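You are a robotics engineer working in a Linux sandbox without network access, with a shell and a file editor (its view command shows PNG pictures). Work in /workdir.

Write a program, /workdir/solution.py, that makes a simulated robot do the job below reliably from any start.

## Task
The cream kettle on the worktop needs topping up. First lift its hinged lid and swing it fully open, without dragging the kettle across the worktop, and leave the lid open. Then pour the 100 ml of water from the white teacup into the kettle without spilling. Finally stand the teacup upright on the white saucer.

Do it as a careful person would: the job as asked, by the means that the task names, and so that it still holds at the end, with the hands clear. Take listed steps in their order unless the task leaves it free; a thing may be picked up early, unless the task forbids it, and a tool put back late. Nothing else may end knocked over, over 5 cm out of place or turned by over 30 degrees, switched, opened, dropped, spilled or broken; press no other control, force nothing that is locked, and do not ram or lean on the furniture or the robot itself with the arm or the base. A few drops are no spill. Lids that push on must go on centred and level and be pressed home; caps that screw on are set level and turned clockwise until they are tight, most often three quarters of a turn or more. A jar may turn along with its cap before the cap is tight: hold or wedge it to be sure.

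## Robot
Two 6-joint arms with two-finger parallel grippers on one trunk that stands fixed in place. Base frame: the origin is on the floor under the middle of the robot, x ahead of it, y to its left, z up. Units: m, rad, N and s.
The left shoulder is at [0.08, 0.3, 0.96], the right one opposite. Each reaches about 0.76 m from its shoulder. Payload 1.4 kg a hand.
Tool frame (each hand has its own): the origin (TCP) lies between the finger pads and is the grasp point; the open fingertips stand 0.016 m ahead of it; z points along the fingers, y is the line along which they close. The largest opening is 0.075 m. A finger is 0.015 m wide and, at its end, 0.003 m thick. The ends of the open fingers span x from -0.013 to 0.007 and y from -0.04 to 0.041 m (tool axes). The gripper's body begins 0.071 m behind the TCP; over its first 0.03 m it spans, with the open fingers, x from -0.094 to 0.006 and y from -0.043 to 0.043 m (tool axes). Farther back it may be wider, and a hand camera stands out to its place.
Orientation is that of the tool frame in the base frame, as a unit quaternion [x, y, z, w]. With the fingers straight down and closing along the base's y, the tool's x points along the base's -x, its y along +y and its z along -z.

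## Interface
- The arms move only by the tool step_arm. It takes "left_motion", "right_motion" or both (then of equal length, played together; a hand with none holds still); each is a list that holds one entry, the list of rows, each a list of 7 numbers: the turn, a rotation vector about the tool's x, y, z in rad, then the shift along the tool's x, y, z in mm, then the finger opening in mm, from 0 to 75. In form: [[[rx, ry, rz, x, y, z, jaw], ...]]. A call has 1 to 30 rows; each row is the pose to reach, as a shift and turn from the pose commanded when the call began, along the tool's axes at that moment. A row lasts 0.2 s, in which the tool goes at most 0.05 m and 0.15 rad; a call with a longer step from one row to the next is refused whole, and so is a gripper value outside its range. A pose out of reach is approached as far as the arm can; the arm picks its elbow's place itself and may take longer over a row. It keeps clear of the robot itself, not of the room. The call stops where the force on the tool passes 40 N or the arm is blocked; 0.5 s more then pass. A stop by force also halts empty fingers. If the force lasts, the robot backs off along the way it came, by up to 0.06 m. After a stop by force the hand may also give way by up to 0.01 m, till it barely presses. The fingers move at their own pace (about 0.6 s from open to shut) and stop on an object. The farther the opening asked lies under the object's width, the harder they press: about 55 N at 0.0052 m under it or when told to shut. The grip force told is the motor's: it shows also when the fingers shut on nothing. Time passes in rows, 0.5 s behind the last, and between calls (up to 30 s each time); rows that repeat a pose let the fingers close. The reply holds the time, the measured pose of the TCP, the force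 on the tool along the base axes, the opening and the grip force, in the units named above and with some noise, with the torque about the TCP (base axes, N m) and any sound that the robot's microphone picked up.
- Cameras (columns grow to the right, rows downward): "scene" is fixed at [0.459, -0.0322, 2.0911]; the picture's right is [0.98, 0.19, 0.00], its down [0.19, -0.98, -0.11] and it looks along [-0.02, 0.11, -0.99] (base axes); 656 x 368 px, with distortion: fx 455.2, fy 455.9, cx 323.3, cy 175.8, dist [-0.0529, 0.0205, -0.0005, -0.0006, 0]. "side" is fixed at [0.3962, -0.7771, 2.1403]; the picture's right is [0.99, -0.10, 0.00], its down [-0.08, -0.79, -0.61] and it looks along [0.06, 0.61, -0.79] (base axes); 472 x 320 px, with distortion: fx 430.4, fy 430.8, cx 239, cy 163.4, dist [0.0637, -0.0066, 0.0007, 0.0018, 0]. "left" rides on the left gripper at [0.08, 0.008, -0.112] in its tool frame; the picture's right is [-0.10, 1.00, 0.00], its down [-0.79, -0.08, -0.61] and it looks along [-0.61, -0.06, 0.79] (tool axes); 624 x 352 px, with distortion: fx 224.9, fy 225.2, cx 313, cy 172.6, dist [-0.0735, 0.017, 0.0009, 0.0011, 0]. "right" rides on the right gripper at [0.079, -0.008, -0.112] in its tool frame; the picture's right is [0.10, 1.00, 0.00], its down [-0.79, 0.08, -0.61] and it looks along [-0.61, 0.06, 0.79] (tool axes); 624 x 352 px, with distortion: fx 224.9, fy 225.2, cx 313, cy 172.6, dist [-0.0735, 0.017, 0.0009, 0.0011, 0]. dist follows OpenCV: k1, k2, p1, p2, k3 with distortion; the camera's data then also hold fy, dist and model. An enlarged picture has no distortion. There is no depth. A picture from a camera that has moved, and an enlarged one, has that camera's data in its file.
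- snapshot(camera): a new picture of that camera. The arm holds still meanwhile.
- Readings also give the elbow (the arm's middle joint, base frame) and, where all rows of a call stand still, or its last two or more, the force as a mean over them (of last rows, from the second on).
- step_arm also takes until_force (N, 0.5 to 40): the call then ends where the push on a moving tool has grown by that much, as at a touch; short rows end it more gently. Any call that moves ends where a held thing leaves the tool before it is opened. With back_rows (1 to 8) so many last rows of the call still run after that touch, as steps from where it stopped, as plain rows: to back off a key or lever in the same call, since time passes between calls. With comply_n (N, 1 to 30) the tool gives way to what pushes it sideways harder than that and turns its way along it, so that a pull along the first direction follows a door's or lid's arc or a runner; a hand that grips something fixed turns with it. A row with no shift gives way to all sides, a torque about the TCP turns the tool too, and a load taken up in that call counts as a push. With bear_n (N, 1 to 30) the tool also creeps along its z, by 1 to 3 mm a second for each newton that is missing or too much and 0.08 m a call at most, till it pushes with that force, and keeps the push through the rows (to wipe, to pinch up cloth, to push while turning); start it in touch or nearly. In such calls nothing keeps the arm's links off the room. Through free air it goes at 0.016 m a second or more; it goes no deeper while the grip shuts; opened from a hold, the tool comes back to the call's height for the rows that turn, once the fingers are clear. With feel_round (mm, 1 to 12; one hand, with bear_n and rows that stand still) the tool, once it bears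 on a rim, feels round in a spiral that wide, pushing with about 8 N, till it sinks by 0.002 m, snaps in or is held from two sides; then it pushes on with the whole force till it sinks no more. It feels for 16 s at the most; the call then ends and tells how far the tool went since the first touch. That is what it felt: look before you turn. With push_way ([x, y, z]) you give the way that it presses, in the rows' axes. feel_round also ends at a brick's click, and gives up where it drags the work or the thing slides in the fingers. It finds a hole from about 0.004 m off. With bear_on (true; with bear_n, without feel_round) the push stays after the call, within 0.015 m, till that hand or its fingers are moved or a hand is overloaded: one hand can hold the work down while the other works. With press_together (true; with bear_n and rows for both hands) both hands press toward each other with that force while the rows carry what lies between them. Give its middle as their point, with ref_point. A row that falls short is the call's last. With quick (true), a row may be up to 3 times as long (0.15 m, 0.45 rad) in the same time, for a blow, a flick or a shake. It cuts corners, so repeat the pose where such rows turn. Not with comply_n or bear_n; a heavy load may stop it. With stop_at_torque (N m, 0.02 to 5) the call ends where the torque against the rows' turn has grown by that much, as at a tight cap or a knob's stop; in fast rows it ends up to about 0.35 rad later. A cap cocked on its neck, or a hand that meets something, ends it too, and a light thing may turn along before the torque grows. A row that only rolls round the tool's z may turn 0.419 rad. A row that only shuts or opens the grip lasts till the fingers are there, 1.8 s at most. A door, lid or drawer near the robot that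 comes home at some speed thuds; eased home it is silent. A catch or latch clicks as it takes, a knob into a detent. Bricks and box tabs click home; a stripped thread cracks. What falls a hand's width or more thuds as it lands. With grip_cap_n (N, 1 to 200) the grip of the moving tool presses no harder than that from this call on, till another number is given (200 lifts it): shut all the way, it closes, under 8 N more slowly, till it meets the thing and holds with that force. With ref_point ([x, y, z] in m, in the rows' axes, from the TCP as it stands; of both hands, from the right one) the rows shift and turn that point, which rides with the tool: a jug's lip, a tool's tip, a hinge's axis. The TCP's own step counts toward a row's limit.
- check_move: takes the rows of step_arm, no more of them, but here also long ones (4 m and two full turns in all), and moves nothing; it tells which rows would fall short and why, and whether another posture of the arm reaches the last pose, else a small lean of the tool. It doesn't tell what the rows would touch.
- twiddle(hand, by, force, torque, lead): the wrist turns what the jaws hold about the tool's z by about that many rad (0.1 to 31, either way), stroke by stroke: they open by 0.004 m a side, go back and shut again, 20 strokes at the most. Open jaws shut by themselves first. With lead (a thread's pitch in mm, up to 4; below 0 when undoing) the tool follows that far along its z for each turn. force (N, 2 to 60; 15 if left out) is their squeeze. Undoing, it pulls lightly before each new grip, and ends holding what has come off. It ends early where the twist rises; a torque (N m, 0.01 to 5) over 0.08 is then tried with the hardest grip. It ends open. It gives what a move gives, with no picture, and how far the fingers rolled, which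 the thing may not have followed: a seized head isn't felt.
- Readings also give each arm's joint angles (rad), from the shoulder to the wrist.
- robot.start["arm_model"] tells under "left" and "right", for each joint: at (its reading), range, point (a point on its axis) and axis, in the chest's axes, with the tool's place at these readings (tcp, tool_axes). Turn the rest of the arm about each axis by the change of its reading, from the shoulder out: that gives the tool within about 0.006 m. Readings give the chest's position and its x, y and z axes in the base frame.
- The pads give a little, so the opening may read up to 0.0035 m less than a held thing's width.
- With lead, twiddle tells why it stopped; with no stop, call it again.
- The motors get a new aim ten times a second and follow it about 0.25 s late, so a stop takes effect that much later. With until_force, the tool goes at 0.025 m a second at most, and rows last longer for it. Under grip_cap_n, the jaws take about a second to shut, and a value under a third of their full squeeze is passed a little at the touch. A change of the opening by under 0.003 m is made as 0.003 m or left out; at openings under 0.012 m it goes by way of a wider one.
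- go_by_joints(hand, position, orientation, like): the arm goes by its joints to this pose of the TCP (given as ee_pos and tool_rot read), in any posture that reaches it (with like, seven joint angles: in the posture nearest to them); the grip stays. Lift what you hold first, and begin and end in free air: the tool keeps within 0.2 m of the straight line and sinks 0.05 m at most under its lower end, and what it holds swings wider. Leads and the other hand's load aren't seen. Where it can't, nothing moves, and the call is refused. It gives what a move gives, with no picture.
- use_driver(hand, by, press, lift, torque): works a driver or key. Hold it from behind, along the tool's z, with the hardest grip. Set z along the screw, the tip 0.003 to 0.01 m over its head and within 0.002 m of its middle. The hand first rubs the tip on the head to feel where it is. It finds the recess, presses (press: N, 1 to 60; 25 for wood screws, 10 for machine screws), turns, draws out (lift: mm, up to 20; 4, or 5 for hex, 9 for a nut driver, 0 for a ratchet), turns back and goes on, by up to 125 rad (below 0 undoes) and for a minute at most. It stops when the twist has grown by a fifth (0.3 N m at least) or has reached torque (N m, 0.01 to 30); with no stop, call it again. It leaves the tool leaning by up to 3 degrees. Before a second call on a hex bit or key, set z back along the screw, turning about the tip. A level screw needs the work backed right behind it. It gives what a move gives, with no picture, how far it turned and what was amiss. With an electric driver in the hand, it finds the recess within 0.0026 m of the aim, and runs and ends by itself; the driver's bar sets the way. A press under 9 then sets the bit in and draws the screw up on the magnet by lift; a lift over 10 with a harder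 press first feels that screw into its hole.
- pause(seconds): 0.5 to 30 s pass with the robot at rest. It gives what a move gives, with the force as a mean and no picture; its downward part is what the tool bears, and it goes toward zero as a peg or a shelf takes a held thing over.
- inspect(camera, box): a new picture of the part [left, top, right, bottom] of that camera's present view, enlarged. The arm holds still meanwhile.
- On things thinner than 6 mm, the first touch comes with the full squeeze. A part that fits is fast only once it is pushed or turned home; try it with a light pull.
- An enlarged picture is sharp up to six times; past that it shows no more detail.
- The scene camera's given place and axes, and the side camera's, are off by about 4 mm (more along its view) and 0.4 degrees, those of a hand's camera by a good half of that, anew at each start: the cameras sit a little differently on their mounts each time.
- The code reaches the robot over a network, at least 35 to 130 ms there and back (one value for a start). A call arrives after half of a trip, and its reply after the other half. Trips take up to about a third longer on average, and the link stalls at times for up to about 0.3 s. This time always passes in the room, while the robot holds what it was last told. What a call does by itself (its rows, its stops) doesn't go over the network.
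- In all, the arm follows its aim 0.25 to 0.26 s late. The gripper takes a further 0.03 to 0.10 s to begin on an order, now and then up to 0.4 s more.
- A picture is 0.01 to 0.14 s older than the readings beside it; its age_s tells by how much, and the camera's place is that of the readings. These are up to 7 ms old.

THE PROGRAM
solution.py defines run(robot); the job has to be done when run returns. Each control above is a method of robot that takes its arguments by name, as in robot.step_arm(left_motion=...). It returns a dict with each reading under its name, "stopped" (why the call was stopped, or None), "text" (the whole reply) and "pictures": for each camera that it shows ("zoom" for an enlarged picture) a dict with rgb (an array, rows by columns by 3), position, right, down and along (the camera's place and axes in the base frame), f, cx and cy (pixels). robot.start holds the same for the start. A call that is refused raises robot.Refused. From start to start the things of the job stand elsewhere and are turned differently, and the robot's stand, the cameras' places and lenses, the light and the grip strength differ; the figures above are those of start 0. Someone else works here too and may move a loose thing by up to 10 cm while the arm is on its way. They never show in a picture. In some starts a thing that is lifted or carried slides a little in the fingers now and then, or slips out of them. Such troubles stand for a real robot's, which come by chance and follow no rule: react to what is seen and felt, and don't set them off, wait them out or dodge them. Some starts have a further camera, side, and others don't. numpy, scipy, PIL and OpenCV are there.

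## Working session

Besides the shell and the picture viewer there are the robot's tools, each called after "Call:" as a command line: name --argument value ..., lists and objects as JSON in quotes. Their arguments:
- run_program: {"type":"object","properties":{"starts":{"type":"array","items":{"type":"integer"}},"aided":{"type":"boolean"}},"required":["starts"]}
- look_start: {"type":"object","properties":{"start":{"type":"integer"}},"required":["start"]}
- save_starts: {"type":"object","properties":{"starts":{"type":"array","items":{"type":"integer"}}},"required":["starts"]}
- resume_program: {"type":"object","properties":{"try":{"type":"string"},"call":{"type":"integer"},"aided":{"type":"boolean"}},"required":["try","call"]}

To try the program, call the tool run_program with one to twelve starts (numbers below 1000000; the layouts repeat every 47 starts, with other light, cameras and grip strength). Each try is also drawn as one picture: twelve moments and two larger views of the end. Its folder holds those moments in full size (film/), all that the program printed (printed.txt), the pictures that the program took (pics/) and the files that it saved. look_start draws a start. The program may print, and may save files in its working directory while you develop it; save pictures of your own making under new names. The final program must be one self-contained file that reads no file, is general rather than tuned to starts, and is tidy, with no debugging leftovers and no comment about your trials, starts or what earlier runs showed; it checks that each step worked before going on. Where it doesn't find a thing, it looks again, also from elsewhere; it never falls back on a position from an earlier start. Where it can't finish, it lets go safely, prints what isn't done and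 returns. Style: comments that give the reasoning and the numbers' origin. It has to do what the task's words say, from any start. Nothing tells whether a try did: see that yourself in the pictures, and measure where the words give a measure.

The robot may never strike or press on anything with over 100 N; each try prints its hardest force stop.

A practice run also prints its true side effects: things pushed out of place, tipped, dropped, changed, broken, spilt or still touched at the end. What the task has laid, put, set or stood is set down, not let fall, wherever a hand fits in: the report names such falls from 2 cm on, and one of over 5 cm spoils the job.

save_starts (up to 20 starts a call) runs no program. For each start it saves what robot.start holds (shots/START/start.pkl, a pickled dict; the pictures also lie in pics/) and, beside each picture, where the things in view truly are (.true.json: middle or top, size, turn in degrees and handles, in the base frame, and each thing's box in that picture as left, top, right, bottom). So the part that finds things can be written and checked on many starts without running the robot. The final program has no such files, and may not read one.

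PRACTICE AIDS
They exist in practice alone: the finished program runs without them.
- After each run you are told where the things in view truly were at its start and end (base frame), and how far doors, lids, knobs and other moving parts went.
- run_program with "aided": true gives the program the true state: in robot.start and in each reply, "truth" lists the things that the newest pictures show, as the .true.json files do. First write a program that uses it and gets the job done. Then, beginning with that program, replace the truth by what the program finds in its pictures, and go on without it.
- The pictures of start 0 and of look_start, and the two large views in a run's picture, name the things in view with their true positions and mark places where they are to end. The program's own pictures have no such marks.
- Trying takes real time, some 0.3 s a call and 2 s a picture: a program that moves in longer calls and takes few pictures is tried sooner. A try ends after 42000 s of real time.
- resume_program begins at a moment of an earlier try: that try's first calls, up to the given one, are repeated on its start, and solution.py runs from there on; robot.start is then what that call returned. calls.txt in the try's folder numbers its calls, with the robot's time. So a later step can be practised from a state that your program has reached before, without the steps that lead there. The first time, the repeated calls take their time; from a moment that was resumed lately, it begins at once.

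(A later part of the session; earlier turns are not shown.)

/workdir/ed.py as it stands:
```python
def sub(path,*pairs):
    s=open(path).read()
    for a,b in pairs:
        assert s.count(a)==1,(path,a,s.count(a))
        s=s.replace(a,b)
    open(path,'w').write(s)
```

```bash
cd /workdir && cat src/c_room.py src/d_l_lid_plans.py
```

```text
# ---------------------------------------------------------------------------- clearances

def hand_balls(jaw):
    """The hand as balls (x, y, z, radius) in its tool frame; the fingers' balls come first."""
    fingers = []
    for z, back, thick in ((0.0145, -0.008, 0.003), (0.005, -0.019, 0.006), (-0.008, -0.032, 0.010),
                           (-0.026, -0.05, 0.015), (-0.043, -0.075, 0.021), (-0.055, -0.094, 0.025)):
        r = thick / 2
        for x in np.linspace(back + r, 0.006 - r, 3 if z > -0.03 else 4):
            fingers += [(x, s * (jaw / 2 + r), z, r) for s in (1, -1)]
    rail = [(x, y, -0.074, 0.014) for x in (-0.082, -0.044, -0.006) for y in (-0.032, 0.0, 0.032)]
    motors = [(-0.044, 0, z, 0.033) for z in (-0.1, -0.135, -0.166)] + [(-0.08, 0, -0.097, 0.018)]
    camera = [(0.087, 0, -0.12, 0.019)] + [(x, 0, -0.12, 0.009) for x in (0.0, 0.02, 0.04, 0.06)]
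    return np.array(fingers + rail + motors + camera)


def cup_balls():
    """The cup as balls (x, y, z, radius) in its own frame."""
    wall = turned([(r - 0.003, np.clip(z, 0.003, CUP_TOP - 0.003)) for r, z in CUP_PROFILE[::2] + CUP_PROFILE[-1:]], 14)
    return np.r_[np.c_[wall, np.full(len(wall), 0.003)], np.c_[CUP_HANDLE, np.full(len(CUP_HANDLE), 0.006)]]


CUP_BALLS = cup_balls()


def arm_balls(joints, axis):
    """Centres and radii of balls that cover the links, from what forward() gives."""
    mix = np.array([[0.5, 0.5, 0, 0], [0, 1, 0, 0], [0, 0.75, 0.25, 0], [0, 0.5, 0.5, 0], [0, 0.25, 0.75, 0],
                    [0, 0, 1, 0], [0, 0, 0, 1]])
    centres = mix @ joints
    centres[..., -1, :] += 0.05 * axis      # the last wrist motor stands out along its axis
    return centres, np.array([0.045, 0.06, 0.06, 0.052, 0.045, 0.046, 0.04])


def to_bars(points, corners):
    """Distance from points to a chain of straight bars."""
    distance = np.inf
    for a, b in zip(corners, corners[1:]):
        share = np.clip((points - a) @ (b - a) / ((b - a) @ (b - a)), 0, 1)
        distance = np.minimum(distance, np.linalg.norm(points - a - share[..., None] * (b - a), axis=-1))
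    return distance


def to_corner(a, b):
    """Distance to the region where both a and b are negative."""
    return np.hypot(np.maximum(a, 0), np.maximum(b, 0)) + np.minimum(np.maximum(a, b), 0)


def to_kettle(p):
    r, z = np.hypot(p[..., 0], p[..., 1]), p[..., 2]
    wall = np.interp(z, [0.03, KETTLE_TOP], [KETTLE_FOOT_R, KETTLE_TOP_R])
    spout = to_corner(to_bars(p, np.array([[-0.045, 0, 0.16], [-0.066, 0, 0.197]])) - 0.018, z - SPOUT_TIP[2])
    return np.minimum.reduce([to_corner(r - wall, z - KETTLE_TOP), spout,
                              to_bars(p, KETTLE_HANDLE[[0, 1, 3, 4, 6, 7]]) - KETTLE_HANDLE_R - 0.002,
                              to_bars(p, np.array([SWITCH * [0.6, 0.6, 1], SWITCH])) - 0.025])


def to_lid(p):
    r = np.hypot(p[..., 0], p[..., 1])
    top = np.interp(r, *np.array(LID_PROFILE[:0:-1]).T)
    return to_corner(np.maximum(r - LID_R, LID_FRONT - p[..., 0]), np.maximum(p[..., 2] - top, KETTLE_TOP - p[..., 2]))


def to_knob(p):
    p = p - KNOB
    return to_corner(np.hypot(p[..., 0], p[..., 1]) - KNOB_R, np.abs(p[..., 2] + 0.005) - KNOB_HALF - 0.005)


def to_cup(p):
    wall = np.interp(p[..., 2], *np.array(CUP_PROFILE).T[::-1])
    return to_corner(np.hypot(p[..., 0], p[..., 1]) - wall, np.maximum(p[..., 2] - CUP_TOP, -p[..., 2]))


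def to_cup_handle(p):
    return to_bars(p, CUP_HANDLE[[0, 1, 2, 3, 5]]) - CUP_HANDLE_HALF_WIDTH


def to_saucer(p):
    return to_corner(np.hypot(p[..., 0], p[..., 1]) - SAUCER_R, p[..., 2] - SAUCER_TOP)


def to_hand(p, jaw):
    """The same shape as hand_balls(), with the gap between the fingers counted as solid."""
    x, y, z = p[..., 0], np.abs(p[..., 1]), p[..., 2]
    side = np.maximum(np.maximum(x - 0.007, -0.096 - x), (1.237 * (z - 0.0145) - 0.008 - x) / 1.59)
    fingers = to_corner(np.maximum(side, np.maximum(z - 0.017, -0.088 - z)),
                        y - jaw / 2 - np.clip(0.003 + 0.317 * (0.0145 - z), 0.003, 0.026))
    rail = to_corner(np.abs(x + 0.044) - 0.052, to_corner(y - 0.046, np.abs(z + 0.074) - 0.014))
    return np.minimum.reduce([fingers, rail, to_bars(p, np.array([[-0.044, 0, -0.1], [-0.044, 0, -0.166]])) - 0.035,
                              to_bars(p, np.array([[0, 0, -0.12], [0.087, 0, -0.12]])) - 0.019])


def other(hand):
    return "left" if hand == "right" else "right"


class Room:
    """What one arm has to keep clear of: the fittings, the things where they stand, the other arm."""

    # The fittings were measured in the fixed cameras' pictures, from the worktop's front edge:
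    # the wall cupboard's handles begin 0.25 m behind it at a height of 1.45 m, bottles stand from
    # 0.46 m behind it, the kettle's base (23 mm high) from 0.19 m behind it on the right, and the
    # coffee machine from 0.23 m behind it and well right of the saucer.

    def __init__(self, sight, hand, edge, other_joints, other_jaw=JAW_OPEN, lid=None):
        self.sight, self.hand, self.edge = sight, hand, edge
        tool, self.other_links, axis = sight.arm(other(hand), other_joints)
        self.into_other, self.other_jaw = inverse(tool), other_jaw
        self.other_motor = self.other_links[-1] + 0.05 * axis
        self.poses = {thing: sight.pose(thing) for thing in sight.base if thing != "cup" or not sight.holder}
        self.lid = sight.lid if lid is None else lid

    def distance(self, points, skip=(), lid=None):
        """Distance from points (..., n, 3) to the nearest obstacle not named in skip."""
        x, y, z = np.moveaxis(points, -1, 0)
        found = [to_corner(self.edge + 0.24 - x, 1.445 - z), self.edge + 0.46 - x,
                 np.hypot(x, y) - 0.07, to_bars(points, self.other_links) - 0.055,
                 np.linalg.norm(points - self.other_motor, axis=-1) - 0.04,
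                 to_hand(carry(self.into_other, points), self.other_jaw)]
        if "worktop" not in skip:
            found.append(to_corner(self.edge - 0.015 - x, z - WORKTOP))
        if "base" not in skip:
            found.append(to_corner(np.maximum(self.edge + 0.18 - x, y + 0.12), z - WORKTOP - 0.025))
        local = {thing: carry(inverse(pose), points) for thing, pose in self.poses.items()}
        if "kettle" in local:
            on_lid = carry(inverse(lid_swing(self.lid if lid is None else lid)), local["kettle"])
            found += [measure(p) for name, measure, p in (("kettle", to_kettle, local["kettle"]), ("lid", to_lid, on_lid),
                                                          ("knob", to_knob, on_lid)) if name not in skip]
        if "cup" in local:
            found += [measure(local["cup"]) for name, measure in (("cup", to_cup), ("cup handle", to_cup_handle))
                      if name not in skip]
        if "saucer" in local:
            found.append(to_corner(self.edge + 0.22 - x, np.maximum(y - self.poses["saucer"][1, 3] + 0.19, z - 1.2)))
            if "saucer" not in skip:
                found.append(to_saucer(local["saucer"]))
        return np.minimum.reduce(found)

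    def clearance(self, q, jaw, touching=(), cup=None, resting=(), lid=None):
        """Least clearance of the arm at joint readings q (..., 6). The fingers may be at the things
        named in touching. cup is a held cup's pose in the tool frame; it may be at those in resting."""
        tool, joints, axis = self.sight.arm(self.hand, q)
        balls = hand_balls(jaw)
        fingers = np.abs(balls[:, 1]) >= jaw / 2 + balls[:, 3] - 1e-9
        fingers &= balls[:, 2] > -0.05
        centres, radii = arm_balls(joints, axis)
        groups = [(carry(tool, balls[fingers, :3]), balls[fingers, 3], touching),
                  (np.concatenate([carry(tool, balls[~fingers, :3]), centres], -2), np.r_[balls[~fingers, 3], radii], ())]
        if cup is not None:
            groups.append((carry(tool @ cup, CUP_BALLS[:, :3]), CUP_BALLS[:, 3], resting))
        least = np.minimum.reduce([(self.distance(p, skip, lid) - r).min(-1) for p, r, skip in groups])
        # The camera on its stalk can reach the arm's own links when the wrist is folded.
        lens = carry(tool, np.array([[0.087, 0, -0.12]]))
        return np.minimum(least, (np.linalg.norm(centres[..., :6, :] - lens, axis=-1) - radii[:6]).min(-1) - 0.01)


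def between(a, b, count):
    """Poses on the straight way from a to b."""
    share = np.linspace(0, 1, count)[:, None]
    turn = to_vector(b[:3, :3] @ a[:3, :3].T)
    return frame(from_vector(share * turn) @ a[:3, :3], a[:3, 3] + share * (b[:3, 3] - a[:3, 3]))


def gap(a, b):
    """Distance and angle between poses."""
    cosine = ((a[..., :3, :3] * b[..., :3, :3]).sum((-1, -2)) - 1) / 2
    return np.linalg.norm(a[..., :3, 3] - b[..., :3, 3], axis=-1), np.arccos(np.clip(cosine, -1, 1))


def rate(room, poses, jaw, **how):
    """Joint readings for tool poses (..., 4, 4), the room to the arm's limits and the clearance."""
    q, space = room.sight.readings_for(room.hand, poses)
    clear = np.full(space.shape, -1.0)
    within = space > 0
    if within.any():
        clear[within] = room.clearance(q[within], jaw, **how)
    return q, space, clear


TRAVEL_GAP = 0.03       # sought on the way: about twice the worst error of tracking and calibration
JOINT_ROOM = 0.04       # kept to the joints' ends, for corrections
JOINT_WEIGHTS = np.array([0.5, 0.5, 0.4, 0.22, 0.2, 0.12])     # m that the hand moves for 1 rad, roughly


def find_route(ends, stations, line, judge):
    """The cheapest joint path between two ends, through a roadmap of stations whose legs are tried
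    only when needed. line gives count steps from one station to another; judge gives their joint
    readings, room to the limits and clearance."""
    _, end_space, end_clear = judge(ends)

    def tolls(nodes):
        q, space, clear = judge(nodes)
        toll = 1 + 30 * np.maximum(1 - clear / TRAVEL_GAP, 0) ** 2 + 30 * np.maximum(0.2 - space, 0)
        allowed = (clear > min(0.01, end_clear.min() - 0.003)) & (space >= min(JOINT_ROOM, end_space.min() - 0.02))
        return q, np.where(allowed, toll, np.inf)

    def leg(a, b, length):
        path, toll = tolls(line(a, b, int(length / 0.012) + 3))
        steps = np.linalg.norm(np.diff(path, axis=0) * JOINT_WEIGHTS, axis=1)
        return path, steps.sum() * toll.mean() + 1e-6 if steps.max() < 0.06 else np.inf

    length = np.linalg.norm(np.diff(judge(ends)[0], axis=0) * JOINT_WEIGHTS)
    path, price = leg(*ends, length)
    if price < 1.3 * length + 0.02:
        return path
    nodes = np.concatenate([ends, stations[np.isfinite(tolls(stations)[1])][:600]])
    q, toll = tolls(nodes)
    lengths = cdist(q * JOINT_WEIGHTS, q * JOINT_WEIGHTS)
    prices = lengths * np.minimum(toll[:, None], toll) + 0.01
    linked = lengths.argsort(1).argsort(1) < np.where(np.arange(len(q)) < 2, 50, 14)[:, None]
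    linked[0, 1] = True
    legs, found = {}, None
    for _ in range(250):
        total, before = dijkstra(np.where(linked | linked.T, prices, np.inf), indices=1, return_predecessors=True)
        if not np.isfinite(total[0]):
            break
        chain = [0]
        while chain[-1] != 1:
            chain.append(before[chain[-1]])
        untried = [pair for pair in zip(chain, chain[1:]) if pair not in legs]
        for a, b in untried:
            path, prices[a, b] = leg(nodes[a], nodes[b], lengths[a, b])
            legs[a, b], legs[b, a], prices[b, a] = path, path[::-1], prices[a, b]
        if not untried:
            found = np.concatenate([legs[pair] for pair in zip(chain, chain[1:])])
            if linked[np.ix_(chain, chain)].all():
                break
            linked[np.ix_(chain, chain)] = True     # look for short cuts
    return found


def scatter(count):
    """Shares of the way and scales for random stations, which lie closer at the ends, where it is tight."""
    random = np.random.default_rng(1)
    share = np.clip(random.uniform(-0.35, 1.35, (count, 1)), 0, 1)
    scale = np.where((share == 0) | (share == 1), random.uniform(0.2, 1.0, (count, 1)), 1.0)
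    return share, scale * random.normal(0, 1, (count, 6))


def free_route(room, start, goal, jaw):
    """Joint path of an empty hand."""
    def judge(q):
        space = np.minimum(q - JOINT_LOW, JOINT_HIGH - q).min(-1)
        return q, np.minimum(space, q[:, 2] - FOREARM_BEND - LEAST_ELBOW), room.clearance(q, jaw)

    share, noise = scatter(1200)
    stations = start + share * (goal - start) + noise * [0.25, 0.35, 0.3, 0.3, 0.25, 0.25]
    return find_route(np.array([start, goal]), stations, np.linspace, judge)


def cup_route(room, held, start, goal):
    """Joint path that carries the cup between two poses and tilts it no more than they do."""
    def judge(cups):
        return rate(room, cups @ inverse(held), PINCH, cup=held)

    # The stations' headings follow the joints, since the shorter way round may be past the wrist's end.
    share, noise = scatter(2400)
    q = judge(np.array([start, goal]))[0]
    swept = forward(room.hand, q[0] + share * (q[1] - q[0]))[0] @ held
    yaws = np.arctan2(swept[:, 1, 0] - swept[:, 0, 1], swept[:, 0, 0] + swept[:, 1, 1]) + 0.35 * noise[:, 3]
    ups = unit(Z + np.maximum(1 - 2 * share, 0) * (start[:3, 2] - Z) + np.maximum(2 * share - 1, 0) * (goal[:3, 2] - Z))
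    places = start[:3, 3] + share * (goal[:3, 3] - start[:3, 3]) + noise[:, :3] * [0.09, 0.09, 0.06]
    stations = frame(from_vector(np.cross(Z, ups)) @ rot(Z, yaws), places)
    return find_route(np.array([start, goal]), stations, between, judge)


# ---------------------------------------------------------------------------- choosing how to open the lid
# The lid has a catch that takes more than the kettle weighs, so one hand steadies the kettle while
# the other lifts the knob. Past the catch the lid swings freely, and it stays up only at its stop.
# Where the knob leaves the arm's reach on the way, the other hand pushes on from underneath.

PARK = {hand: solve(hand, frame(aim(0.9 * SIDE[hand], 0.8, 0), [0.25, 0.55 * SIDE[hand], 1.12]))[0] for hand in SIDE}
KNOB_JAW, HANDLE_JAW = 0.045, 0.046         # 11 mm to spare on each side
KNOB_IN_HAND = np.array([-0.002, 0.0, 0.005])   # well on the pads, with the fingertips 2 mm or more over the lid
FINGERTIP = np.array([0.003, 0.0, 0.014])
SPOUT_TOP = np.array([-0.065, 0.0, 0.1955])     # where FINGERTIP is when it bears on the middle of the spout
SWING = np.r_[deg([0, 9, 17, 23, 30, 40, 50, 60, 71]), LID_OPEN]
STAND_OFF = 0.055


def ease(space, clear, least=0.004):
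    """Worth of a pose, up to 2: more than 0.4 rad and 18 mm to spare are of no further use."""
    worth = np.minimum(space, 0.4) / 0.4 + np.minimum(clear, 0.018) / 0.018
    return np.where((space > JOINT_ROOM) & (clear > least), worth, -np.inf)


def backed(poses, distance):
    return poses @ shift([0, 0, -distance])


def on_knob(grip, angle):
    """Tool pose in the kettle's frame. A grip is an azimuth, the fingers' tilt to the shut lid, and
    the rate at which that tilt changes as the lid swings, the knob pivoting between the pads."""
    azimuth, tilt, pivot = np.moveaxis(np.asarray(grip), -1, 0)
    return lid_swing(angle) @ frame(aim(azimuth, tilt + pivot * angle, 0.0), KNOB) @ shift(-KNOB_IN_HAND)


def knob_grips(room):
    """Grips on the knob as (worth, grip, how far it can swing the lid), one for each way of coming at it."""
    kettle, balls = room.poses["kettle"], hand_balls(2 * KNOB_R)
    pivots = np.r_[np.arange(-1.2, 0.1, 0.15), 0.15, 0.35, 0.6]
    grips = np.stack(grid(deg(np.arange(0, 360, 7.5)), deg([52, 62, 72, 80, 87]), pivots), -1)
    worth = ease(*rate(room, kettle @ backed(on_knob(grips, 0.0), STAND_OFF), KNOB_JAW, lid=0.0)[1:])
    best, reach = np.full(len(grips), -np.inf), np.zeros(len(grips))
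    for angle in SWING:
        alive = np.flatnonzero(np.isfinite(worth))
        poses = on_knob(grips[alive], angle)
        here = ease(*rate(room, kettle @ poses, KNOB_JAW, touching=("knob", "lid"), lid=angle)[1:])
        over_lid = (to_lid(carry(inverse(lid_swing(angle)) @ poses, balls[:, :3])) - balls[:, 3]).min(-1)
        worth[alive] = np.minimum(worth[alive], np.where(over_lid > 0.001, here, -np.inf))
        if angle > deg(15):
            # Going all the way is worth most; a steep or a pivoting grip is less sure.
            total = (worth + (2.5 if angle == LID_OPEN else 2.5 * min(angle, 0.7))
                     - 0.6 * np.maximum(deg(72) - grips[:, 1], 0) - 0.35 * np.abs(grips[:, 2]) * angle)
            reach[total > best] = angle
            best = np.maximum(best, total)
    order = best.reshape(-1, len(pivots)).argmax(1) + np.arange(0, len(best), len(pivots))
    return [(best[i], grips[i], reach[i]) for i in order if np.isfinite(best[i])]


def steadying_poses():
    """Ways to hold the kettle down, in its frame: kind, opening, poses, where each begins, worth."""
    azimuth, tilt, roll = grid(deg(np.arange(0, 360, 7.5)), deg([45, 55, 65, 75, 83]), deg([0, -35, 35, -70, 70]))
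    spout = frame(aim(azimuth, tilt, roll), SPOUT_TOP) @ shift(-FINGERTIP)
    azimuth, tilt, height = grid(deg(np.arange(0, 360, 7.5)), deg([50, 62, 74, 86]), [0.105, 0.125, 0.145])
    bar = np.c_[np.interp(height, KETTLE_HANDLE[[4, 3], 2], KETTLE_HANDLE[[4, 3], 0]), 0 * height, height]
    handle = frame(aim(azimuth, tilt, 0.0), bar) @ shift([0.003, 0, 0.004])
    # The spout lies in front of the knob, so a plain push does; the handle has to be twisted, too.
    return [("spout", 0.0, spout, shift(0.025 * Z) @ backed(spout, 0.02), 1.0 - 0.2 * np.abs(roll)),
            ("handle", HANDLE_JAW, handle, backed(handle, STAND_OFF), np.zeros(len(handle)))]


def under_lid(push, angle):
    """Poses in the kettle's frame at which shut fingers just bear the lid from below. A push is the
    tool's azimuth, tilt and roll, and how far from the hinge and to the side it ends on the lid."""
    azimuth, tilt, roll, last, side = np.moveaxis(np.asarray(push), -1, 0)
    radius = 0.085 + (last - 0.085) * np.clip(angle / LID_OPEN, 0, 1)
    lid, balls = lid_swing(angle), hand_balls(0.0)
    spot = lid @ shift(np.stack([HINGE[0] - radius, side, KETTLE_TOP + 0 * side], -1))
    poses = frame(aim(azimuth, tilt, roll), spot[..., :3, 3]) @ shift(-FINGERTIP)
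    p = carry(inverse(lid) @ poses, balls[:, :3])
    beneath = np.maximum(np.hypot(p[..., 0], p[..., 1]) - LID_R, LID_FRONT - p[..., 0]) < balls[:, 3]
    depth = np.where(beneath, p[..., 2] + balls[:, 3] - KETTLE_TOP, 0.0).max(-1)
    return shift(-depth[..., None] * lid[:3, 2]) @ poses


def plan_push(room, start):
    """The best push that takes the lid over at the angle start, with its worth."""
    kettle = room.poses["kettle"]
    pushes = np.stack(grid(deg(np.arange(-82.5, 83, 7.5)), deg([65, 80, 92, 104]), deg([0, -45, 45, -80, 80]),
                           [0.08, 0.055, 0.035], [0.0, -0.025, 0.025]), -1)
    alone = Room(room.sight, room.hand, room.edge, PARK[other(room.hand)])
    stages = [(alone, angle, 0.0) for angle in np.linspace(LID_OPEN + deg(4), start, 4)]
    worth = np.full(len(pushes), np.inf)
    for where, angle, back in stages + [(room, start - deg(3), 0.0), (room, start - deg(3), STAND_OFF)]:
        pushes, worth = pushes[worth > -np.inf], worth[worth > -np.inf]
        poses = under_lid(pushes, angle)
        here = ease(*rate(where, kettle @ backed(poses, back), 0.0, touching=("lid", "knob"), lid=angle)[1:])
        # The fingertip, and not an edge farther back, should do the pushing.
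        tips = carry(inverse(lid_swing(angle)) @ poses, FINGERTIP[None])[:, 0]
        worth = np.minimum(worth, here - 20 * np.maximum(KETTLE_TOP - tips[:, 2] - 0.006, 0))
        if not np.isfinite(worth).any():
            return -np.inf, None
    worth += 6 * (pushes[:, 3] - 0.08) - 4 * np.abs(pushes[:, 4])
    return worth.max(), pushes[worth.argmax()]


def plan_lid(sight, edge, steadied=True):
    """The best way to open the lid as a dict, or None."""
    kettle = sight.pose("kettle")
    options, holds = [], {}
    for hand in SIDE:
        room = Room(sight, hand, edge, PARK[other(hand)])
        options += [(worth, hand, grip, reach) for worth, grip, reach in knob_grips(room)]
        holds[hand] = []
        for kind, jaw, poses, starts, worth in steadying_poses():
            worth = worth + np.minimum(ease(*rate(room, kettle @ starts, jaw, lid=0.0)[1:]),
                                       ease(*rate(room, kettle @ poses, jaw, touching=("kettle",), lid=deg(6))[1:]))
            keep = np.argsort(-worth)[:min(np.isfinite(worth).sum(), 150)]
            holds[hand] += [(kind, jaw, poses[keep], starts[keep], worth[keep])] * (len(keep) > 0)

    best, pushes = None, {}
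    for worth, hand, grip, reach in sorted(options, key=lambda option: -option[0]):
        if best and worth + 3.0 * steadied < best["worth"] + 0.2:
            break
        plan = {"worth": worth, "hand": hand, "grip": grip, "reach": reach, "hold": None, "push": None}

        def beside(angle):
            q = sight.readings_for(hand, kettle @ on_knob(grip, angle))[0]
            return Room(sight, other(hand), edge, q, KNOB_JAW)

        if steadied:
            rooms, top = [beside(angle) for angle in (0.0, reach / 2, reach)], -np.inf
            for kind, jaw, poses, starts, alone in holds[other(hand)]:
                both = alone - 2.0 + np.min([ease(*rate(room, kettle @ poses, jaw, touching=("kettle",), lid=deg(6))[1:])
                                             for room in rooms], 0)
                if both.max() > top:
                    top, i = both.max(), both.argmax()
                    plan["hold"] = (kind, jaw, poses[i], starts[i])
            plan["worth"] += top
        if reach < LID_OPEN and np.isfinite(plan["worth"]) and (not best or plan["worth"] > best["worth"]):
            value, plan["push"] = plan_push(beside(reach), reach)
            plan["worth"] += (value - 2.0) / 2
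        if np.isfinite(plan["worth"]) and (not best or plan["worth"] > best["worth"]):
            best = plan
    return best
```

```bash
cd /workdir && cat src/d_m_cup_plans.py dev/trace.py dev/spy.py ed.py mont.py
```

```text
# ---------------------------------------------------------------------------- choosing how to handle the cup
# The cup is wider than the hand opens. It pours well only when held by its handle, which may point
# anywhere, so it is first turned or moved by the rim, one finger inside and one outside, where that
# is needed. "held" is always the cup's pose in the tool frame.

RIM_JAW, CUP_HANDLE_JAW = 0.03, 0.036       # 12 mm or more to spare on each side
RIM_DEPTH = 0.021       # of the fingertip under the rim; the water stands about 26 mm under it
WALL_SLOPE = np.arctan2(CUP_R - CUP_PROFILE[-2][0], CUP_TOP - CUP_PROFILE[-2][1])
LIFT = 0.045            # straight up and down at each end of a carry
TURNS = deg(np.arange(0, 360, 15))
EXTRA_MOVE = 2.0        # the price of setting the cup down on the way, in the units of ease()
POUR_TILTS = deg([16, 30, 45, 60, 76, 93])      # the wall slopes down to the lip from 86 degrees on
DRY_TILT = deg(20)      # 100 ml reach the lip at about 34 degrees
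MOUTH = np.array([-0.004, 0.0, KETTLE_TOP])     # the middle of what the open lid leaves free

# The tool's pose in the cup's frame and the pose it comes from, the opening on the way, the least
# and most that the shut jaws should read, the steps of TURNS round the cup at which it may be used.
Grip = namedtuple("Grip", "tool start jaw width places price")


def raised(poses, height=LIFT):
    return shift(height * Z) @ poses


def rim_grip(side, tilt):
    height = CUP_TOP - RIM_DEPTH + 0.016 * np.cos(tilt) + 0.006 * np.sin(tilt)
    tool = frame(rot(Y, WALL_SLOPE) @ aim(side * np.pi / 2, tilt, 0.0), [CUP_R - 0.003, 0.0, height])
    balls = hand_balls(RIM_JAW)
    spare = (to_cup_handle(carry(frame(rot(Z, TURNS)) @ tool, balls[:, :3])) - balls[:, 3]).min(-1)
    return Grip(tool, raised(tool), RIM_JAW, (0.001, 0.012), np.flatnonzero(spare > 0.012), 0.3)


def handle_grip(tilt, price):
    """The handle lies between the pads, and the fingers end 3 mm from the wall."""
    tool = frame(aim(np.pi, tilt, 0.0), [0.0635, 0.0, 0.047])
    return Grip(tool, backed(tool, STAND_OFF), CUP_HANDLE_JAW, (0.007, 0.015), np.array([0]), price)


# Flatter fingers reach farther over the kettle. Beyond 59 degrees the hand's camera would meet the
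# worktop, so the flattest grip works only where it hangs over the front edge.
POURING_GRIPS = [handle_grip(deg(48), 0.0), handle_grip(deg(59), 0.0), handle_grip(deg(75), 0.3)]
CUP_GRIPS = POURING_GRIPS + [rim_grip(side, deg(tilt)) for side in (1, -1) for tilt in (26, 40, 52)]


def standing_cost(room, cups, tool, grip):
    """Cost of the hand's being at the pose tool on cups that stand at these poses, of coming there and
    of lifting them."""
    worth = np.full(cups.shape[:-2], 2.0)
    for pose in (tool, raised(tool), tool @ inverse(grip.tool) @ grip.start):
        alive = np.isfinite(worth)
        worth[alive] = np.minimum(worth[alive], ease(*rate(room, cups[alive] @ pose, grip.jaw)[1:]))
    return 2.0 - worth


class CupPlan:
    """The cheapest chains of picks and set-downs, by value iteration over places and headings.
    The first place is where the cup stands or was taken from, the second the saucer."""

    def __init__(self, sight, edge, cup, pour_costs=None):
        self.rooms = {hand: Room(sight, hand, edge, PARK[other(hand)]) for hand in SIDE}
        for room in self.rooms.values():
            room.poses.pop("cup", None)
        # Free places lie well on the worktop, in front of what stands at its back and short of the sink.
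        feet = block(edge + np.array([0.065, 0.1, 0.14, 0.18, 0.22]), np.arange(-0.3, 0.31, 0.05), (WORKTOP,))
        feet = np.r_[[cup[:3, 3], well(sight)], feet]
        stands = frame(rot(Z, np.arctan2(cup[1, 0], cup[0, 0]) + TURNS), feet[:, None])
        spare = room.distance(carry(stands, CUP_BALLS[:, :3]), ("worktop",)) - CUP_BALLS[:, 3]
        crowding = np.where(spare.min(-1) > 0.022, 12 * np.maximum(0.045 - spare.min(-1), 0), np.inf)
        crowding[1] = 0.0
        keep = np.isfinite(crowding).any(1) | (np.arange(len(feet)) == 0)
        self.stands, self.crowding = stands[keep], crowding[keep]
        self.ways = [(hand, kind, standing_cost(self.rooms[hand], self.stands, grip.tool, grip))
                     for hand in SIDE for kind, grip in enumerate(CUP_GRIPS)]
        self.cost = np.full(self.crowding.shape, np.inf)
        self.cost[1] = 0.0
        onward = self.iterate({}, self.crowding)
        if pour_costs:
            # The full cup stays off the saucer; a pour also pays for the way on from it to the saucer.
            self.cost[:] = self.crowding[1] = np.inf
            self.iterate({key: cost + onward[key + (0,)] for key, cost in pour_costs.items()}, self.crowding)

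    def iterate(self, endings, crowding):
        """Fills cost, the price of the rest of the job from each stand, and picks, the ways to begin."""
        onward = {}
        for _ in range(3):
            self.picks = []
            for hand, kind, at in self.ways:
                for place in CUP_GRIPS[kind].places:
                    here, ending = np.roll(at, -place, 1), endings.get((hand, kind), np.inf)
                    rest = onward[hand, kind, place] = min(ending, EXTRA_MOVE + (here + crowding + self.cost).min())
                    total = here + CUP_GRIPS[kind].price + rest
                    self.cost = np.minimum(self.cost, total)
                    self.picks += [(total[0, 0], hand, kind, place, rest == ending)] * bool(total[0, 0] < np.inf)
        self.picks.sort()
        return onward

    def set_downs(self, hand, grip, held, now):
        """Where to stand the held cup, best first; of two equal places the nearer one."""
        total = standing_cost(self.rooms[hand], self.stands, inverse(held), grip) + self.crowding + self.cost
        distance, angle = gap(self.stands, now)
        total += 2.0 * distance + 0.1 * angle
        order = np.argsort(total, axis=None)[:np.isfinite(total).sum()]
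        return self.stands.reshape(-1, 4, 4)[order]


def well(sight):
    return sight.pose("saucer")[:3, 3] + WELL_FLOOR * Z


def pouring(kettle, way):
    """The cup's pose while it pours. A way is: its tilt, the lip's angle round the cup, the stream's
    direction, the shift (x, y) of where the stream lands, and the cup's height over the kettle."""
    way = np.asarray(way)
    tilt, lip, azimuth = way[..., 0], way[..., 1], way[..., 2]
    radii, heights = np.array(CUP_PROFILE).T
    hang = ((CUP_TOP - heights) * np.cos(tilt)[..., None] - (CUP_R - radii) * np.sin(tilt)[..., None]).max(-1)
    # The first drops run back along the cup's wall, so the lip is set a little beyond the middle.
    place = carry(kettle, MOUTH[None])[0] + 0.004 * heading(azimuth) + way[..., 3:] + hang[..., None] * Z
    return (frame(rot(Z, azimuth) @ rot(Y, tilt) @ rot(Z, -lip), place)
            @ shift(-CUP_R * heading(lip) - CUP_TOP * Z))


def pour_stage(room, held, tilt, lip, azimuth):
    """For each lip and direction, the best way at this tilt, its joint readings and its cost."""
    kettle = room.poses["kettle"]
    inward = unit((ARM_FOOT * [1, SIDE[room.hand], 1] - kettle[:3, 3]) * [1, 1, 0])
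    off_lid = -kettle[:3, 0]
    shifts = [(0, 0), (0.012, 0), (0, 0.012), (0.022, 0), (0.015, 0.015), (0, 0.022), (0.032, 0), (0.022, 0.022)]
    wet = tilt > DRY_TILT
    shifts += [(0.05, 0), (0.07, 0), (0.045, 0.03)] * (not wet)
    shifts = [a * inward + b * off_lid + c * Z for a, b in shifts for c in (0.016, 0.028, 0.045)]
    shifts = [s for s in shifts if not wet or np.hypot(*s[:2]) < 0.0335]
    price = [(np.hypot(*s[:2]) / (0.028 if wet else 0.09)) ** 2 + 12 * (s[2] - 0.016) for s in shifts]
    ways, joints, cost = np.zeros((len(lip), 6)), np.zeros((len(lip), 6)), np.full(len(lip), np.inf)
    for k in np.argsort(price):
        i = np.flatnonzero(cost > price[k] + 0.15)
        tried = np.c_[np.full(len(i), tilt), lip[i], azimuth[i], np.tile(shifts[k], (len(i), 1))]
        q, space, clear = rate(room, pouring(kettle, tried) @ inverse(held), PINCH, cup=held)
        total = price[k] + 2.0 - ease(space, clear, 0.008)
        better = total < cost[i]
        ways[i[better]], joints[i[better]], cost[i[better]] = tried[better], q[better], total[better]
    return ways[cost < np.inf], joints[cost < np.inf], cost[cost < np.inf]


def plan_pour(room, held):
    """The cost and the ways, one for each of POUR_TILTS, of the best pour with the cup held like this."""
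    fingers = inverse(held)[:2, 3]
    lips = deg(np.arange(45, 316, 15))      # the water keeps off the handle and the fingers
    lips = lips[np.cos(lips - np.arctan2(fingers[1], fingers[0])) < np.cos(deg(44))]
    lip, azimuth = grid(lips, deg(np.arange(0, 360, 10)))
    paths = None
    for tilt in POUR_TILTS:
        ways, joints, cost = pour_stage(room, held, tilt, lip, azimuth)
        if paths is not None and len(ways):
            turn = (ways[:, None, 1:3] - paths[:, -1, 1:3] + np.pi) % (2 * np.pi) - np.pi
            steps = np.abs(joints[:, None] - last_joints).max(-1)
            # A lip that wanders swirls the water, and a stream that swings is harder to aim.
            totals = last_cost + 1.5 * (turn ** 2).sum(-1) + 0.8 * steps ** 2 + np.where(steps > 0.9, np.inf, 0)
            source, rows = totals.argmin(1), np.arange(len(ways))
            ways[:, 1:3] = paths[source, -1, 1:3] + turn[rows, source]
            paths, cost = np.concatenate([paths[source], ways[:, None]], 1), cost + totals[rows, source]
        elif len(ways):
            paths = ways[:, None]
        if not np.isfinite(cost).any():
            return np.inf, None
        last_joints, last_cost = joints, cost
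    return cost.min(), paths[cost.argmin()]


import pickle,time
np.set_printoptions(precision=3,suppress=True,linewidth=170)
LOG=[]; TR=open('trace.txt','w'); CALLS=[0]; DEPTH=[0]
def say(*a): print('%3d'%CALLS[0],' '*DEPTH[0],*a,file=TR,flush=True)
class Counting:
    def __init__(s,r): s.r=r; s.start=r.start; s.Refused=r.Refused
    def __getattr__(s,n):
        def f(**k):
            out=getattr(s.r,n)(**k); CALLS[0]+=1; s.last=out
            ex=[l for l in out['text'].split('\n') if l and not l.startswith(('left_','right_','chest','stopped: None','time','taken'))] if n in('step_arm','pause') else []
            if ex: say('   !',ex)
            return out
        return f
_wrap=Rig.wrap
def _w(self,camera,data):
    P=_wrap(self,camera,data); P.idx=-1
    if not any(data is d for d in self.robot.start['pictures'].values()):
        P.idx=len(LOG); S=self.sight
        d=dict(data); d['rgb']=cv2.imencode('.png',np.asarray(data['rgb'],np.uint8))[1]
        LOG.append(dict(cam=camera,pic=d,tag='',truth=self.robot.last.get('truth'),joints=P.joints,jaws=P.jaws,state=(S.mean.copy(),S.cov.astype(np.float64),dict(S.base),S.holder,dict(S.seen_at))))
        P.truth=LOG[-1]['truth']
    return P
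Rig.wrap=_w
_fit=Sight.fit
def _f(self,P,things):
    r=_fit(self,P,things); ex=''
    T={t['name']:t for t in getattr(P,'truth',None) or []}
    if 'kettle lid' in T and 'kettle' in things: ex+=' LID %s %s'%(T['kettle lid']['now'],T['kettle lid']['pivot'])
    if 'teacup' in T and 'cup' in things:
        C=self.frames(P.joints,r[0])['cup']; ex+=' CUP err %s tilt %.0f/%s'%(np.round(1000*((C@[.013,0,.031,1])[:3]-T['teacup']['centre'])),np.degrees(np.arccos(min(C[2,2],1))),T['teacup']['tilt'])
    say('fit',P.idx,P.camera,' '.join('%s %.2f/%d'%(k,*v) for k,v in r[2].items())+ex); return r
Sight.fit=_f
def traced(cls,name,after=None):
    f=getattr(cls,name)
    def g(self,*a,**k):
        say(name,*[x for x in a if isinstance(x,str)]); DEPTH[0]+=1
        try:
            r=f(self,*a,**k)
            if after: say('=',after(self,r,*a))
            return r
        except Exception as e: say('RAISED',repr(e)); raise
        finally: DEPTH[0]-=1
    setattr(cls,name,g)
def _p(T): return '%s %.0f'%(T[:3,3],np.degrees(np.arctan2(T[1,0],T[0,0])))
traced(Scout,'find',lambda s,r,t:_p(s.sight.pose(t)))
traced(Scout,'reach',lambda s,r,h,t,a,g,j:np.round(1000*(inverse(s.sight.pose(t))@s.tool(h)-g)[:3,3],1))
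traced(Job,'steady',lambda s,r,h,*a:((inverse(s.sight.pose('kettle'))@s.tool(h)@np.r_[FINGERTIP,1])[:3],s.width(h)))
traced(Job,'take_cup',lambda s,r,p:(p.picks[0],s.width(s.sight.holder),s.sight.mean[s.sight.slot['cup']]))
traced(Job,'put_cup',lambda s,r,p:_p(s.cup()))
traced(Job,'lid_is_open',lambda s,r:r)
traced(Job,'swing',lambda s,r,h,p,a,b,m:np.degrees(m()))
for n in ('survey','open_lid','unlatch','push_lid','pour','tip_cup','serve','lower_and_release','clear_hands','give_up'): traced(Job,n)
_ck=Job.check_knob
def _c(s,h):
    say('knob w',s.width(h),'angle %.1f'%np.degrees(s.knob_angle(h)),(inverse(s.sight.pose('kettle'))@s.tool(h))[:3,3],(inverse(s.sight.pose('kettle'))@s.tool(other(h)))[:3,3])
    if 'truth' in s.robot.start and SPY: s.robot.snapshot(camera='scene'); T={t['name']:t for t in s.robot.last['truth']}; say('   true',[(T[n].get('now'),T[n].get('pivot'),T[n].get('tilt'),T[n].get('yaw')) for n in ('kettle lid','kettle') if n in T])
    _ck(s,h)
Job.check_knob=_c
_lean=Rig.lean
def _l(s,h,f): a=s.tool(h); _lean(s,h,f); say('lean',h,f,np.round(1000*(s.tool(h)-a)[:3,3],1))
Rig.lean=_l
_pl=plan_lid
def plan_lid(*a,**k):
    p=_pl(*a,**k); say('plan',p and ('%.1f'%p['worth'],p['hand'],p['grip']*[57.3,57.3,1],'%.0f'%np.degrees(p['reach']),p['hold'] and (p['hold'][0],p['hold'][2][:3,2]),p['push'])); return p
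SPY=False
_run=run
def run(robot):
    try: _run(Counting(robot))
    finally: pickle.dump(LOG,open('log.pkl','wb'))
SPY=True
def sub(path,*pairs):
    s=open(path).read()
    for a,b in pairs:
        assert s.count(a)==1,(path,a,s.count(a))
        s=s.replace(a,b)
    open(path,'w').write(s)
import pickle,sys,numpy as np,cv2
def mont(ims,cols,out,labels=None):
    h=max(i.shape[0] for i in ims); w=max(i.shape[1] for i in ims)
    rows=(len(ims)+cols-1)//cols
    M=np.zeros((rows*h,cols*w,3),np.uint8)
    for k,i in enumerate(ims):
        if i.ndim==2: i=np.dstack([i]*3)
        r,c=divmod(k,cols); M[r*h:r*h+i.shape[0],c*w:c*w+i.shape[1]]=i
        if labels is not None: cv2.putText(M,str(labels[k]),(c*w+3,r*h+16),0,0.55,(255,0,0),2)
    cv2.imwrite(out,M[...,::-1])
if __name__=='__main__':
    ss=list(map(int,sys.argv[2:]))
    mont([pickle.load(open(f'shots/{s}/start.pkl','rb'))['pictures'][sys.argv[1]]['rgb'] for s in ss],3,'/tmp/m.png',ss)
```

```bash
cd /workdir && python - <<'E'
from ed import sub
sub('dev/trace.py',("and not l.startswith(('left_','right_','chest','stopped: None','time','taken'))]","and not l.startswith(('left_','right_','chest','stopped: None','time','taken')) and 'joints allow' not in l]"))
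E
cat > tr.sh <<'E'
#!/bin/sh
# usage: tr.sh run_dir [from] [to]
grep -v 'joints allow' runs/$1/trace.txt | sed -e 's/np\.float64//g; s/np\.int64//g; s/array//g; s/np\.True_/T/g; s/np\.False_/F/g' | awk -v a=${2:-0} -v b=${3:-99999} '$1>=a && $1<=b' | cut -c1-190
E
chmod +x tr.sh; ./tr.sh 035_start1 117 | grep -v ' fit ' | head -120
```

```text
117       true [(3.2, [0.642, 0.038, 1.109], None, None), (None, None, 0, 20.0)]
118    knob w 0.0226 angle 3.4 [-0.012  0.005  0.222] [-0.075  0.001  0.2  ]
119       true [(3.7, [0.642, 0.039, 1.109], None, None), (None, None, 0, 20.0)]
120    knob w 0.0226 angle 3.8 [-0.012  0.005  0.223] [-0.075  0.001  0.2  ]
121       true [(4.0, [0.642, 0.039, 1.109], None, None), (None, None, 0, 20.0)]
122    knob w 0.0226 angle 4.7 [-0.012  0.005  0.224] [-0.075  0.001  0.2  ]
123       true [(5.0, [0.642, 0.039, 1.109], None, None), (None, None, 0, 20.0)]
124    knob w 0.0215 angle 19.9 [-0.005  0.006  0.243] [-0.077  0.001  0.2  ]
125       true [(19.2, [0.64, 0.04, 1.109], None, None), (None, None, 0, 21.0)]
126    lean left [-0. -0. -2.] [-0.5 -0.1 -1.4]
126   swing left
127    = 59.33621822458448
127   knob w 0.0216 angle 59.3 [0.037 0.008 0.271] [-0.077  0.001  0.2  ]
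128      true [(56.4, [0.64, 0.041, 1.109], None, None), (None, None, 0, 21.0)]
129   lean right [0. 0. 4.] [1.4 1.4 3.2]
131   push_lid right
131    reach right kettle
143     = [0.7 0.9 1.1]
147    swing right
148     = 88.1021349834112
148   clear_hands
151   lid_is_open
153    = True
153  pour
153   find kettle
155    = [0.585 0.021 0.91 ] 25
155   find saucer
157    = [ 0.466 -0.25   0.91 ] -0
157   find cup
159    = [0.544 0.351 0.91 ] -120
159   take_cup
159    reach left cup
176     = [-0.6  3.1  1.8]
177    RAISED Setback('the fingers missed the cup')
177   RAISED Setback('the fingers missed the cup')
177  clear_hands
180  pour
180   find kettle
182    = [0.586 0.021 0.91 ] 25
182   find saucer
184    = [ 0.466 -0.25   0.91 ] -0
184   find cup
186    = [0.546 0.352 0.91 ] -118
186   take_cup
186    reach left cup
201     = [-0.1 -0.   0.1]
203    lean left [0.  0.  1.8] [-2.3  0.3  0.5]
208    = (((2.845088849622672), 'left', 1, (0), T), 0.011, ([ 0.001,  0.   , -0.008,  0.001,  0.005, -0.016]))
208   tip_cup
221  serve
221   find saucer
223    = [ 0.466 -0.25   0.91 ] -0
223   put_cup
238    lower_and_release left
239     lean left [-0.  -0.  -0.6] [-0.  -0.5 -0.2]
240     lean left [-0.  -0.  -0.6] [ 0.6 -1.   0.6]
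241     lean left [-0.  -0.  -0.6] [ 0.3 -0.5 -0.7]
242     lean left [-0.  -0.  -0.6] [-0.1 -0.5 -1.8]
243     lean left [-0.  -0.  -0.6] [0. 0. 0.]
244     lean left [-0.  -0.  -0.6] [-0.2 -0.2 -0. ]
245     lean left [-0.  -0.  -0.6] [0.3 0.  0.2]
246     lean left [-0.  -0.  -0.6] [-0.5  0.2 -0.6]
247     lean left [-0.  -0.  -0.6] [ 0.4 -0.1 -0.4]
248     lean left [-0.  -0.  -0.6] [-1.2 -0.9 -1. ]
252    = [ 0.472 -0.257  0.919] 138
252   find saucer
254    = [ 0.466 -0.249  0.91 ] -0
254   find cup
256    = [ 0.467 -0.244  0.919] 137
256  open_lid
256   lid_is_open
258    = True
```

```bash
cd /workdir && ./tr.sh 035_start33 40 | grep -v ' fit ' | head -170
```

```text
 41     = [0.  0.3 1.4]
 42    lean left [-0. -0. -4.] [-0.1 -0.9 -1.7]
 42    = (([-0.065, -0.001,  0.199]), 0.0)
 42   reach right kettle
 55    = [-0.4  0.7  0.6]
 56   knob w 0.0226 angle -0.2 [-0.015 -0.004  0.219] [-0.078 -0.005  0.205]
 57      true [(0.0, [0.589, -0.02, 1.109], None, None), (None, None, 0, -21.0)]
 57   unlatch right spout
 58    lean right [0. 0. 2.] [ 0.1 -0.   0.8]
 59    knob w 0.0226 angle 0.3 [-0.015 -0.004  0.22 ] [-0.078 -0.004  0.204]
 60       true [(0.0, [0.589, -0.02, 1.109], None, None), (None, None, 0, -21.0)]
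 61    knob w 0.0226 angle 0.3 [-0.015 -0.004  0.22 ] [-0.078 -0.004  0.204]
 62       true [(0.0, [0.589, -0.02, 1.109], None, None), (None, None, 0, -21.0)]
 63    knob w 0.0226 angle -0.0 [-0.015 -0.004  0.219] [-0.078 -0.004  0.204]
 64       true [(0.0, [0.589, -0.02, 1.109], None, None), (None, None, 0, -21.0)]
 65    knob w 0.0226 angle 0.0 [-0.015 -0.004  0.219] [-0.078 -0.004  0.204]
 66       true [(0.0, [0.589, -0.02, 1.109], None, None), (None, None, 0, -21.0)]
 67    knob w 0.0226 angle 0.4 [-0.015 -0.004  0.22 ] [-0.078 -0.004  0.205]
 68       true [(0.0, [0.589, -0.02, 1.109], None, None), (None, None, 0, -21.0)]
 69    knob w 0.0226 angle 0.3 [-0.015 -0.004  0.22 ] [-0.078 -0.004  0.203]
 70       true [(0.0, [0.59, -0.02, 1.109], None, None), (None, None, 0, -21.0)]
 71    RAISED Setback('the arm stopped (stopped in row 12 (right hand): the held thing left the tool; the commanded pose is now the measured one)')
 71   RAISED Setback('the arm stopped (stopped in row 12 (right hand): the held thing left the tool; the commanded pose is now the measured one)')
 71  clear_hands
 74   lean left [0. 0. 4.] [ 1.8 -3.1 19. ]
 77  open_lid
 77   lid_is_open
 79    = False
 79   find kettle
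 81    = [ 0.528 -0.003  0.91 ] -26
 81   plan ('7.4', 'right', ([97.507, 80.006, -0.   ]), '82', ('spout', ([ 0.959,  0.257, -0.122])), None)
 81   steady left spout
 81    reach left kettle
 97     = [ 0.9 -0.1  1.8]
 98    lean left [-0. -0. -4.] [-0.5 -0.5 -2.2]
 98    = (([-0.064, -0.001,  0.199]), 0.0)
 98   reach right kettle
112    = [ 0.7  0.6 -0.5]
113   knob w 0.0226 angle 2.5 [-0.013 -0.005  0.223] [-0.077 -0.003  0.204]
114      true [(2.9, [0.584, -0.03, 1.109], None, None), (None, None, 0, -26.0)]
114   unlatch right spout
115    lean right [0. 0. 2.] [0.2 0.  0.8]
116    knob w 0.0226 angle 2.9 [-0.014 -0.004  0.224] [-0.077 -0.003  0.204]
117       true [(2.9, [0.584, -0.03, 1.109], None, None), (None, None, 0, -26.0)]
118    knob w 0.0226 angle 3.3 [-0.012 -0.005  0.224] [-0.077 -0.002  0.205]
119       true [(3.3, [0.584, -0.03, 1.109], None, None), (None, None, 0, -26.0)]
120    knob w 0.0226 angle 3.5 [-0.013 -0.004  0.224] [-0.078 -0.004  0.204]
121       true [(3.2, [0.584, -0.03, 1.109], None, None), (None, None, 0, -26.0)]
122    knob w 0.0226 angle 3.4 [-0.014 -0.004  0.225] [-0.079 -0.003  0.204]
123       true [(3.7, [0.583, -0.03, 1.109], None, None), (None, None, 0, -26.0)]
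124    knob w 0.0226 angle 3.5 [-0.015 -0.004  0.225] [-0.078 -0.003  0.204]
125       true [(4.0, [0.582, -0.03, 1.109], None, None), (None, None, 0, -26.0)]
126    knob w 0.0125 angle 40.7 [ 0.011 -0.006  0.272] [-0.081 -0.004  0.204]
127       true [(42.6, [0.58, -0.029, 1.109], None, None), (None, None, 0, -26.0)]
127    RAISED Setback("the knob isn't in the fingers")
127   RAISED Setback("the knob isn't in the fingers")
127  clear_hands
131   lean left [0. 0. 4.] [1.1 0.7 1.8]
135  open_lid
135   lid_is_open
137    = False
137   find kettle
139    = [ 0.524 -0.003  0.91 ] -26
139   plan ('7.4', 'right', ([97.507, 80.006, -0.   ]), '82', ('spout', ([ 0.984, -0.13 , -0.122])), None)
139   steady left spout
139    reach left kettle
154     = [ 1.4 -0.   1.2]
155    lean left [-0. -0. -4.] [-0.   0.7 -1.9]
155    = (([-0.064,  0.001,  0.199]), 0.0)
155   reach right kettle
169    = [ 0.7  0.4 -0.7]
170   knob w 0.0226 angle 2.3 [-0.014 -0.004  0.223] [-0.077  0.006  0.203]
171      true [(3.0, [0.58, -0.029, 1.109], None, None), (None, None, 0, -26.0)]
171   unlatch right spout
172    lean right [0. 0. 2.] [-0.   0.   0.9]
173    knob w 0.0226 angle 2.9 [-0.015 -0.004  0.224] [-0.077  0.005  0.204]
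174       true [(3.0, [0.58, -0.029, 1.109], None, None), (None, None, 0, -26.0)]
175    knob w 0.0226 angle 3.1 [-0.015 -0.004  0.224] [-0.077  0.006  0.203]
176       true [(3.3, [0.58, -0.029, 1.109], None, None), (None, None, 0, -26.0)]
177    knob w 0.0226 angle 3.3 [-0.014 -0.005  0.224] [-0.077  0.006  0.203]
178       true [(3.3, [0.58, -0.029, 1.109], None, None), (None, None, 0, -26.0)]
179    knob w 0.0226 angle 4.0 [-0.014 -0.005  0.225] [-0.077  0.006  0.203]
180       true [(4.1, [0.58, -0.029, 1.109], None, None), (None, None, 0, -26.0)]
181    knob w 0.0215 angle 20.3 [-0.006 -0.005  0.246] [-0.078  0.006  0.204]
182       true [(19.7, [0.579, -0.03, 1.109], None, None), (None, None, 0, -26.0)]
183    lean right [-0. -0. -2.] [ 0.  -0.2 -1.4]
183   swing right
184    = 87.05902349289931
184   knob w 0.0222 angle 87.1 [ 0.076 -0.007  0.273] [-0.079  0.005  0.203]
185      true [(82.0, [0.579, -0.029, 1.109], None, None), (None, None, 0, -25.0)]
185   clear_hands
189    lean left [0. 0. 4.] [0.7 0.4 2. ]
193   lid_is_open
195    = True
195  pour
195   find kettle
197    = [ 0.523 -0.002  0.91 ] -25
197   find saucer
199    = [ 0.519 -0.363  0.91 ] -1
199   find cup
201    = [0.482 0.265 0.91 ] 79
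201   take_cup
201    reach left cup
214     = [ 0.6 -0.1 -0.5]
216    lean left [0.  0.  1.8] [-0.5 -1.1  0.7]
222    = (((4.8636795294845845), 'left', 8, (21), F), 0.0059, ([-0.003, -0.002,  0.   , -0.057, -0.026,  0.042]))
222   put_cup
232    lower_and_release left
233     lean left [-0.  -0.  -0.6] [ 0.1  1.2 -1. ]
236    = [0.473 0.201 0.91 ] -161
236   find kettle
238    = [ 0.523 -0.002  0.91 ] -26
238   find saucer
240    = [ 0.519 -0.363  0.91 ] -2
240   find cup
242    = [0.467 0.201 0.91 ] -160
242   take_cup
242    reach right cup
259     = [ 0.1  0.7 -3.2]
260    RAISED Setback('the fingers missed the cup')
260   RAISED Setback('the fingers missed the cup')
260  clear_hands
263  pour
263   find kettle
265    = [ 0.525 -0.002  0.91 ] -26
265   find saucer
267    = [ 0.52  -0.363  0.91 ] -2
267   find cup
269    = [0.467 0.202 0.91 ] -158
269   take_cup
269    reach right cup
282     = [-0.5 -1.  -0.4]
283    RAISED Setback('the fingers missed the cup')
283   RAISED Setback('the fingers missed the cup')
283  clear_hands
286  pour
286   find kettle
288    = [ 0.525 -0.002  0.91 ] -26
288   find saucer
290    = [ 0.52  -0.363  0.91 ] -2
290   find cup
292    = [0.467 0.202 0.91 ] -160
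292   take_cup
292    reach right cup
309     = [ 0.6 -0.7 -1.7]
310    RAISED Setback('the fingers missed the cup')
310   RAISED Setback('the fingers missed the cup')
310  clear_hands
313  pour
313   find kettle
315    = [ 0.525 -0.002  0.91 ] -26
315   find saucer
317    = [ 0.52  -0.363  0.91 ] -2
317   find cup
319    = [0.467 0.202 0.91 ] -161
319   take_cup
319    reach right cup
334     = [-0.8  0.2  0.7]
335    RAISED Setback('the fingers missed the cup')
335   RAISED Setback('the fingers missed the cup')
335  clear_hands
338  pour
338   find kettle
340    = [ 0.525 -0.001  0.91 ] -26
340   find saucer
342    = [ 0.52  -0.363  0.91 ] -2
342   find cup
344    = [0.467 0.202 0.91 ] -161
344   take_cup
344    reach right cup
```

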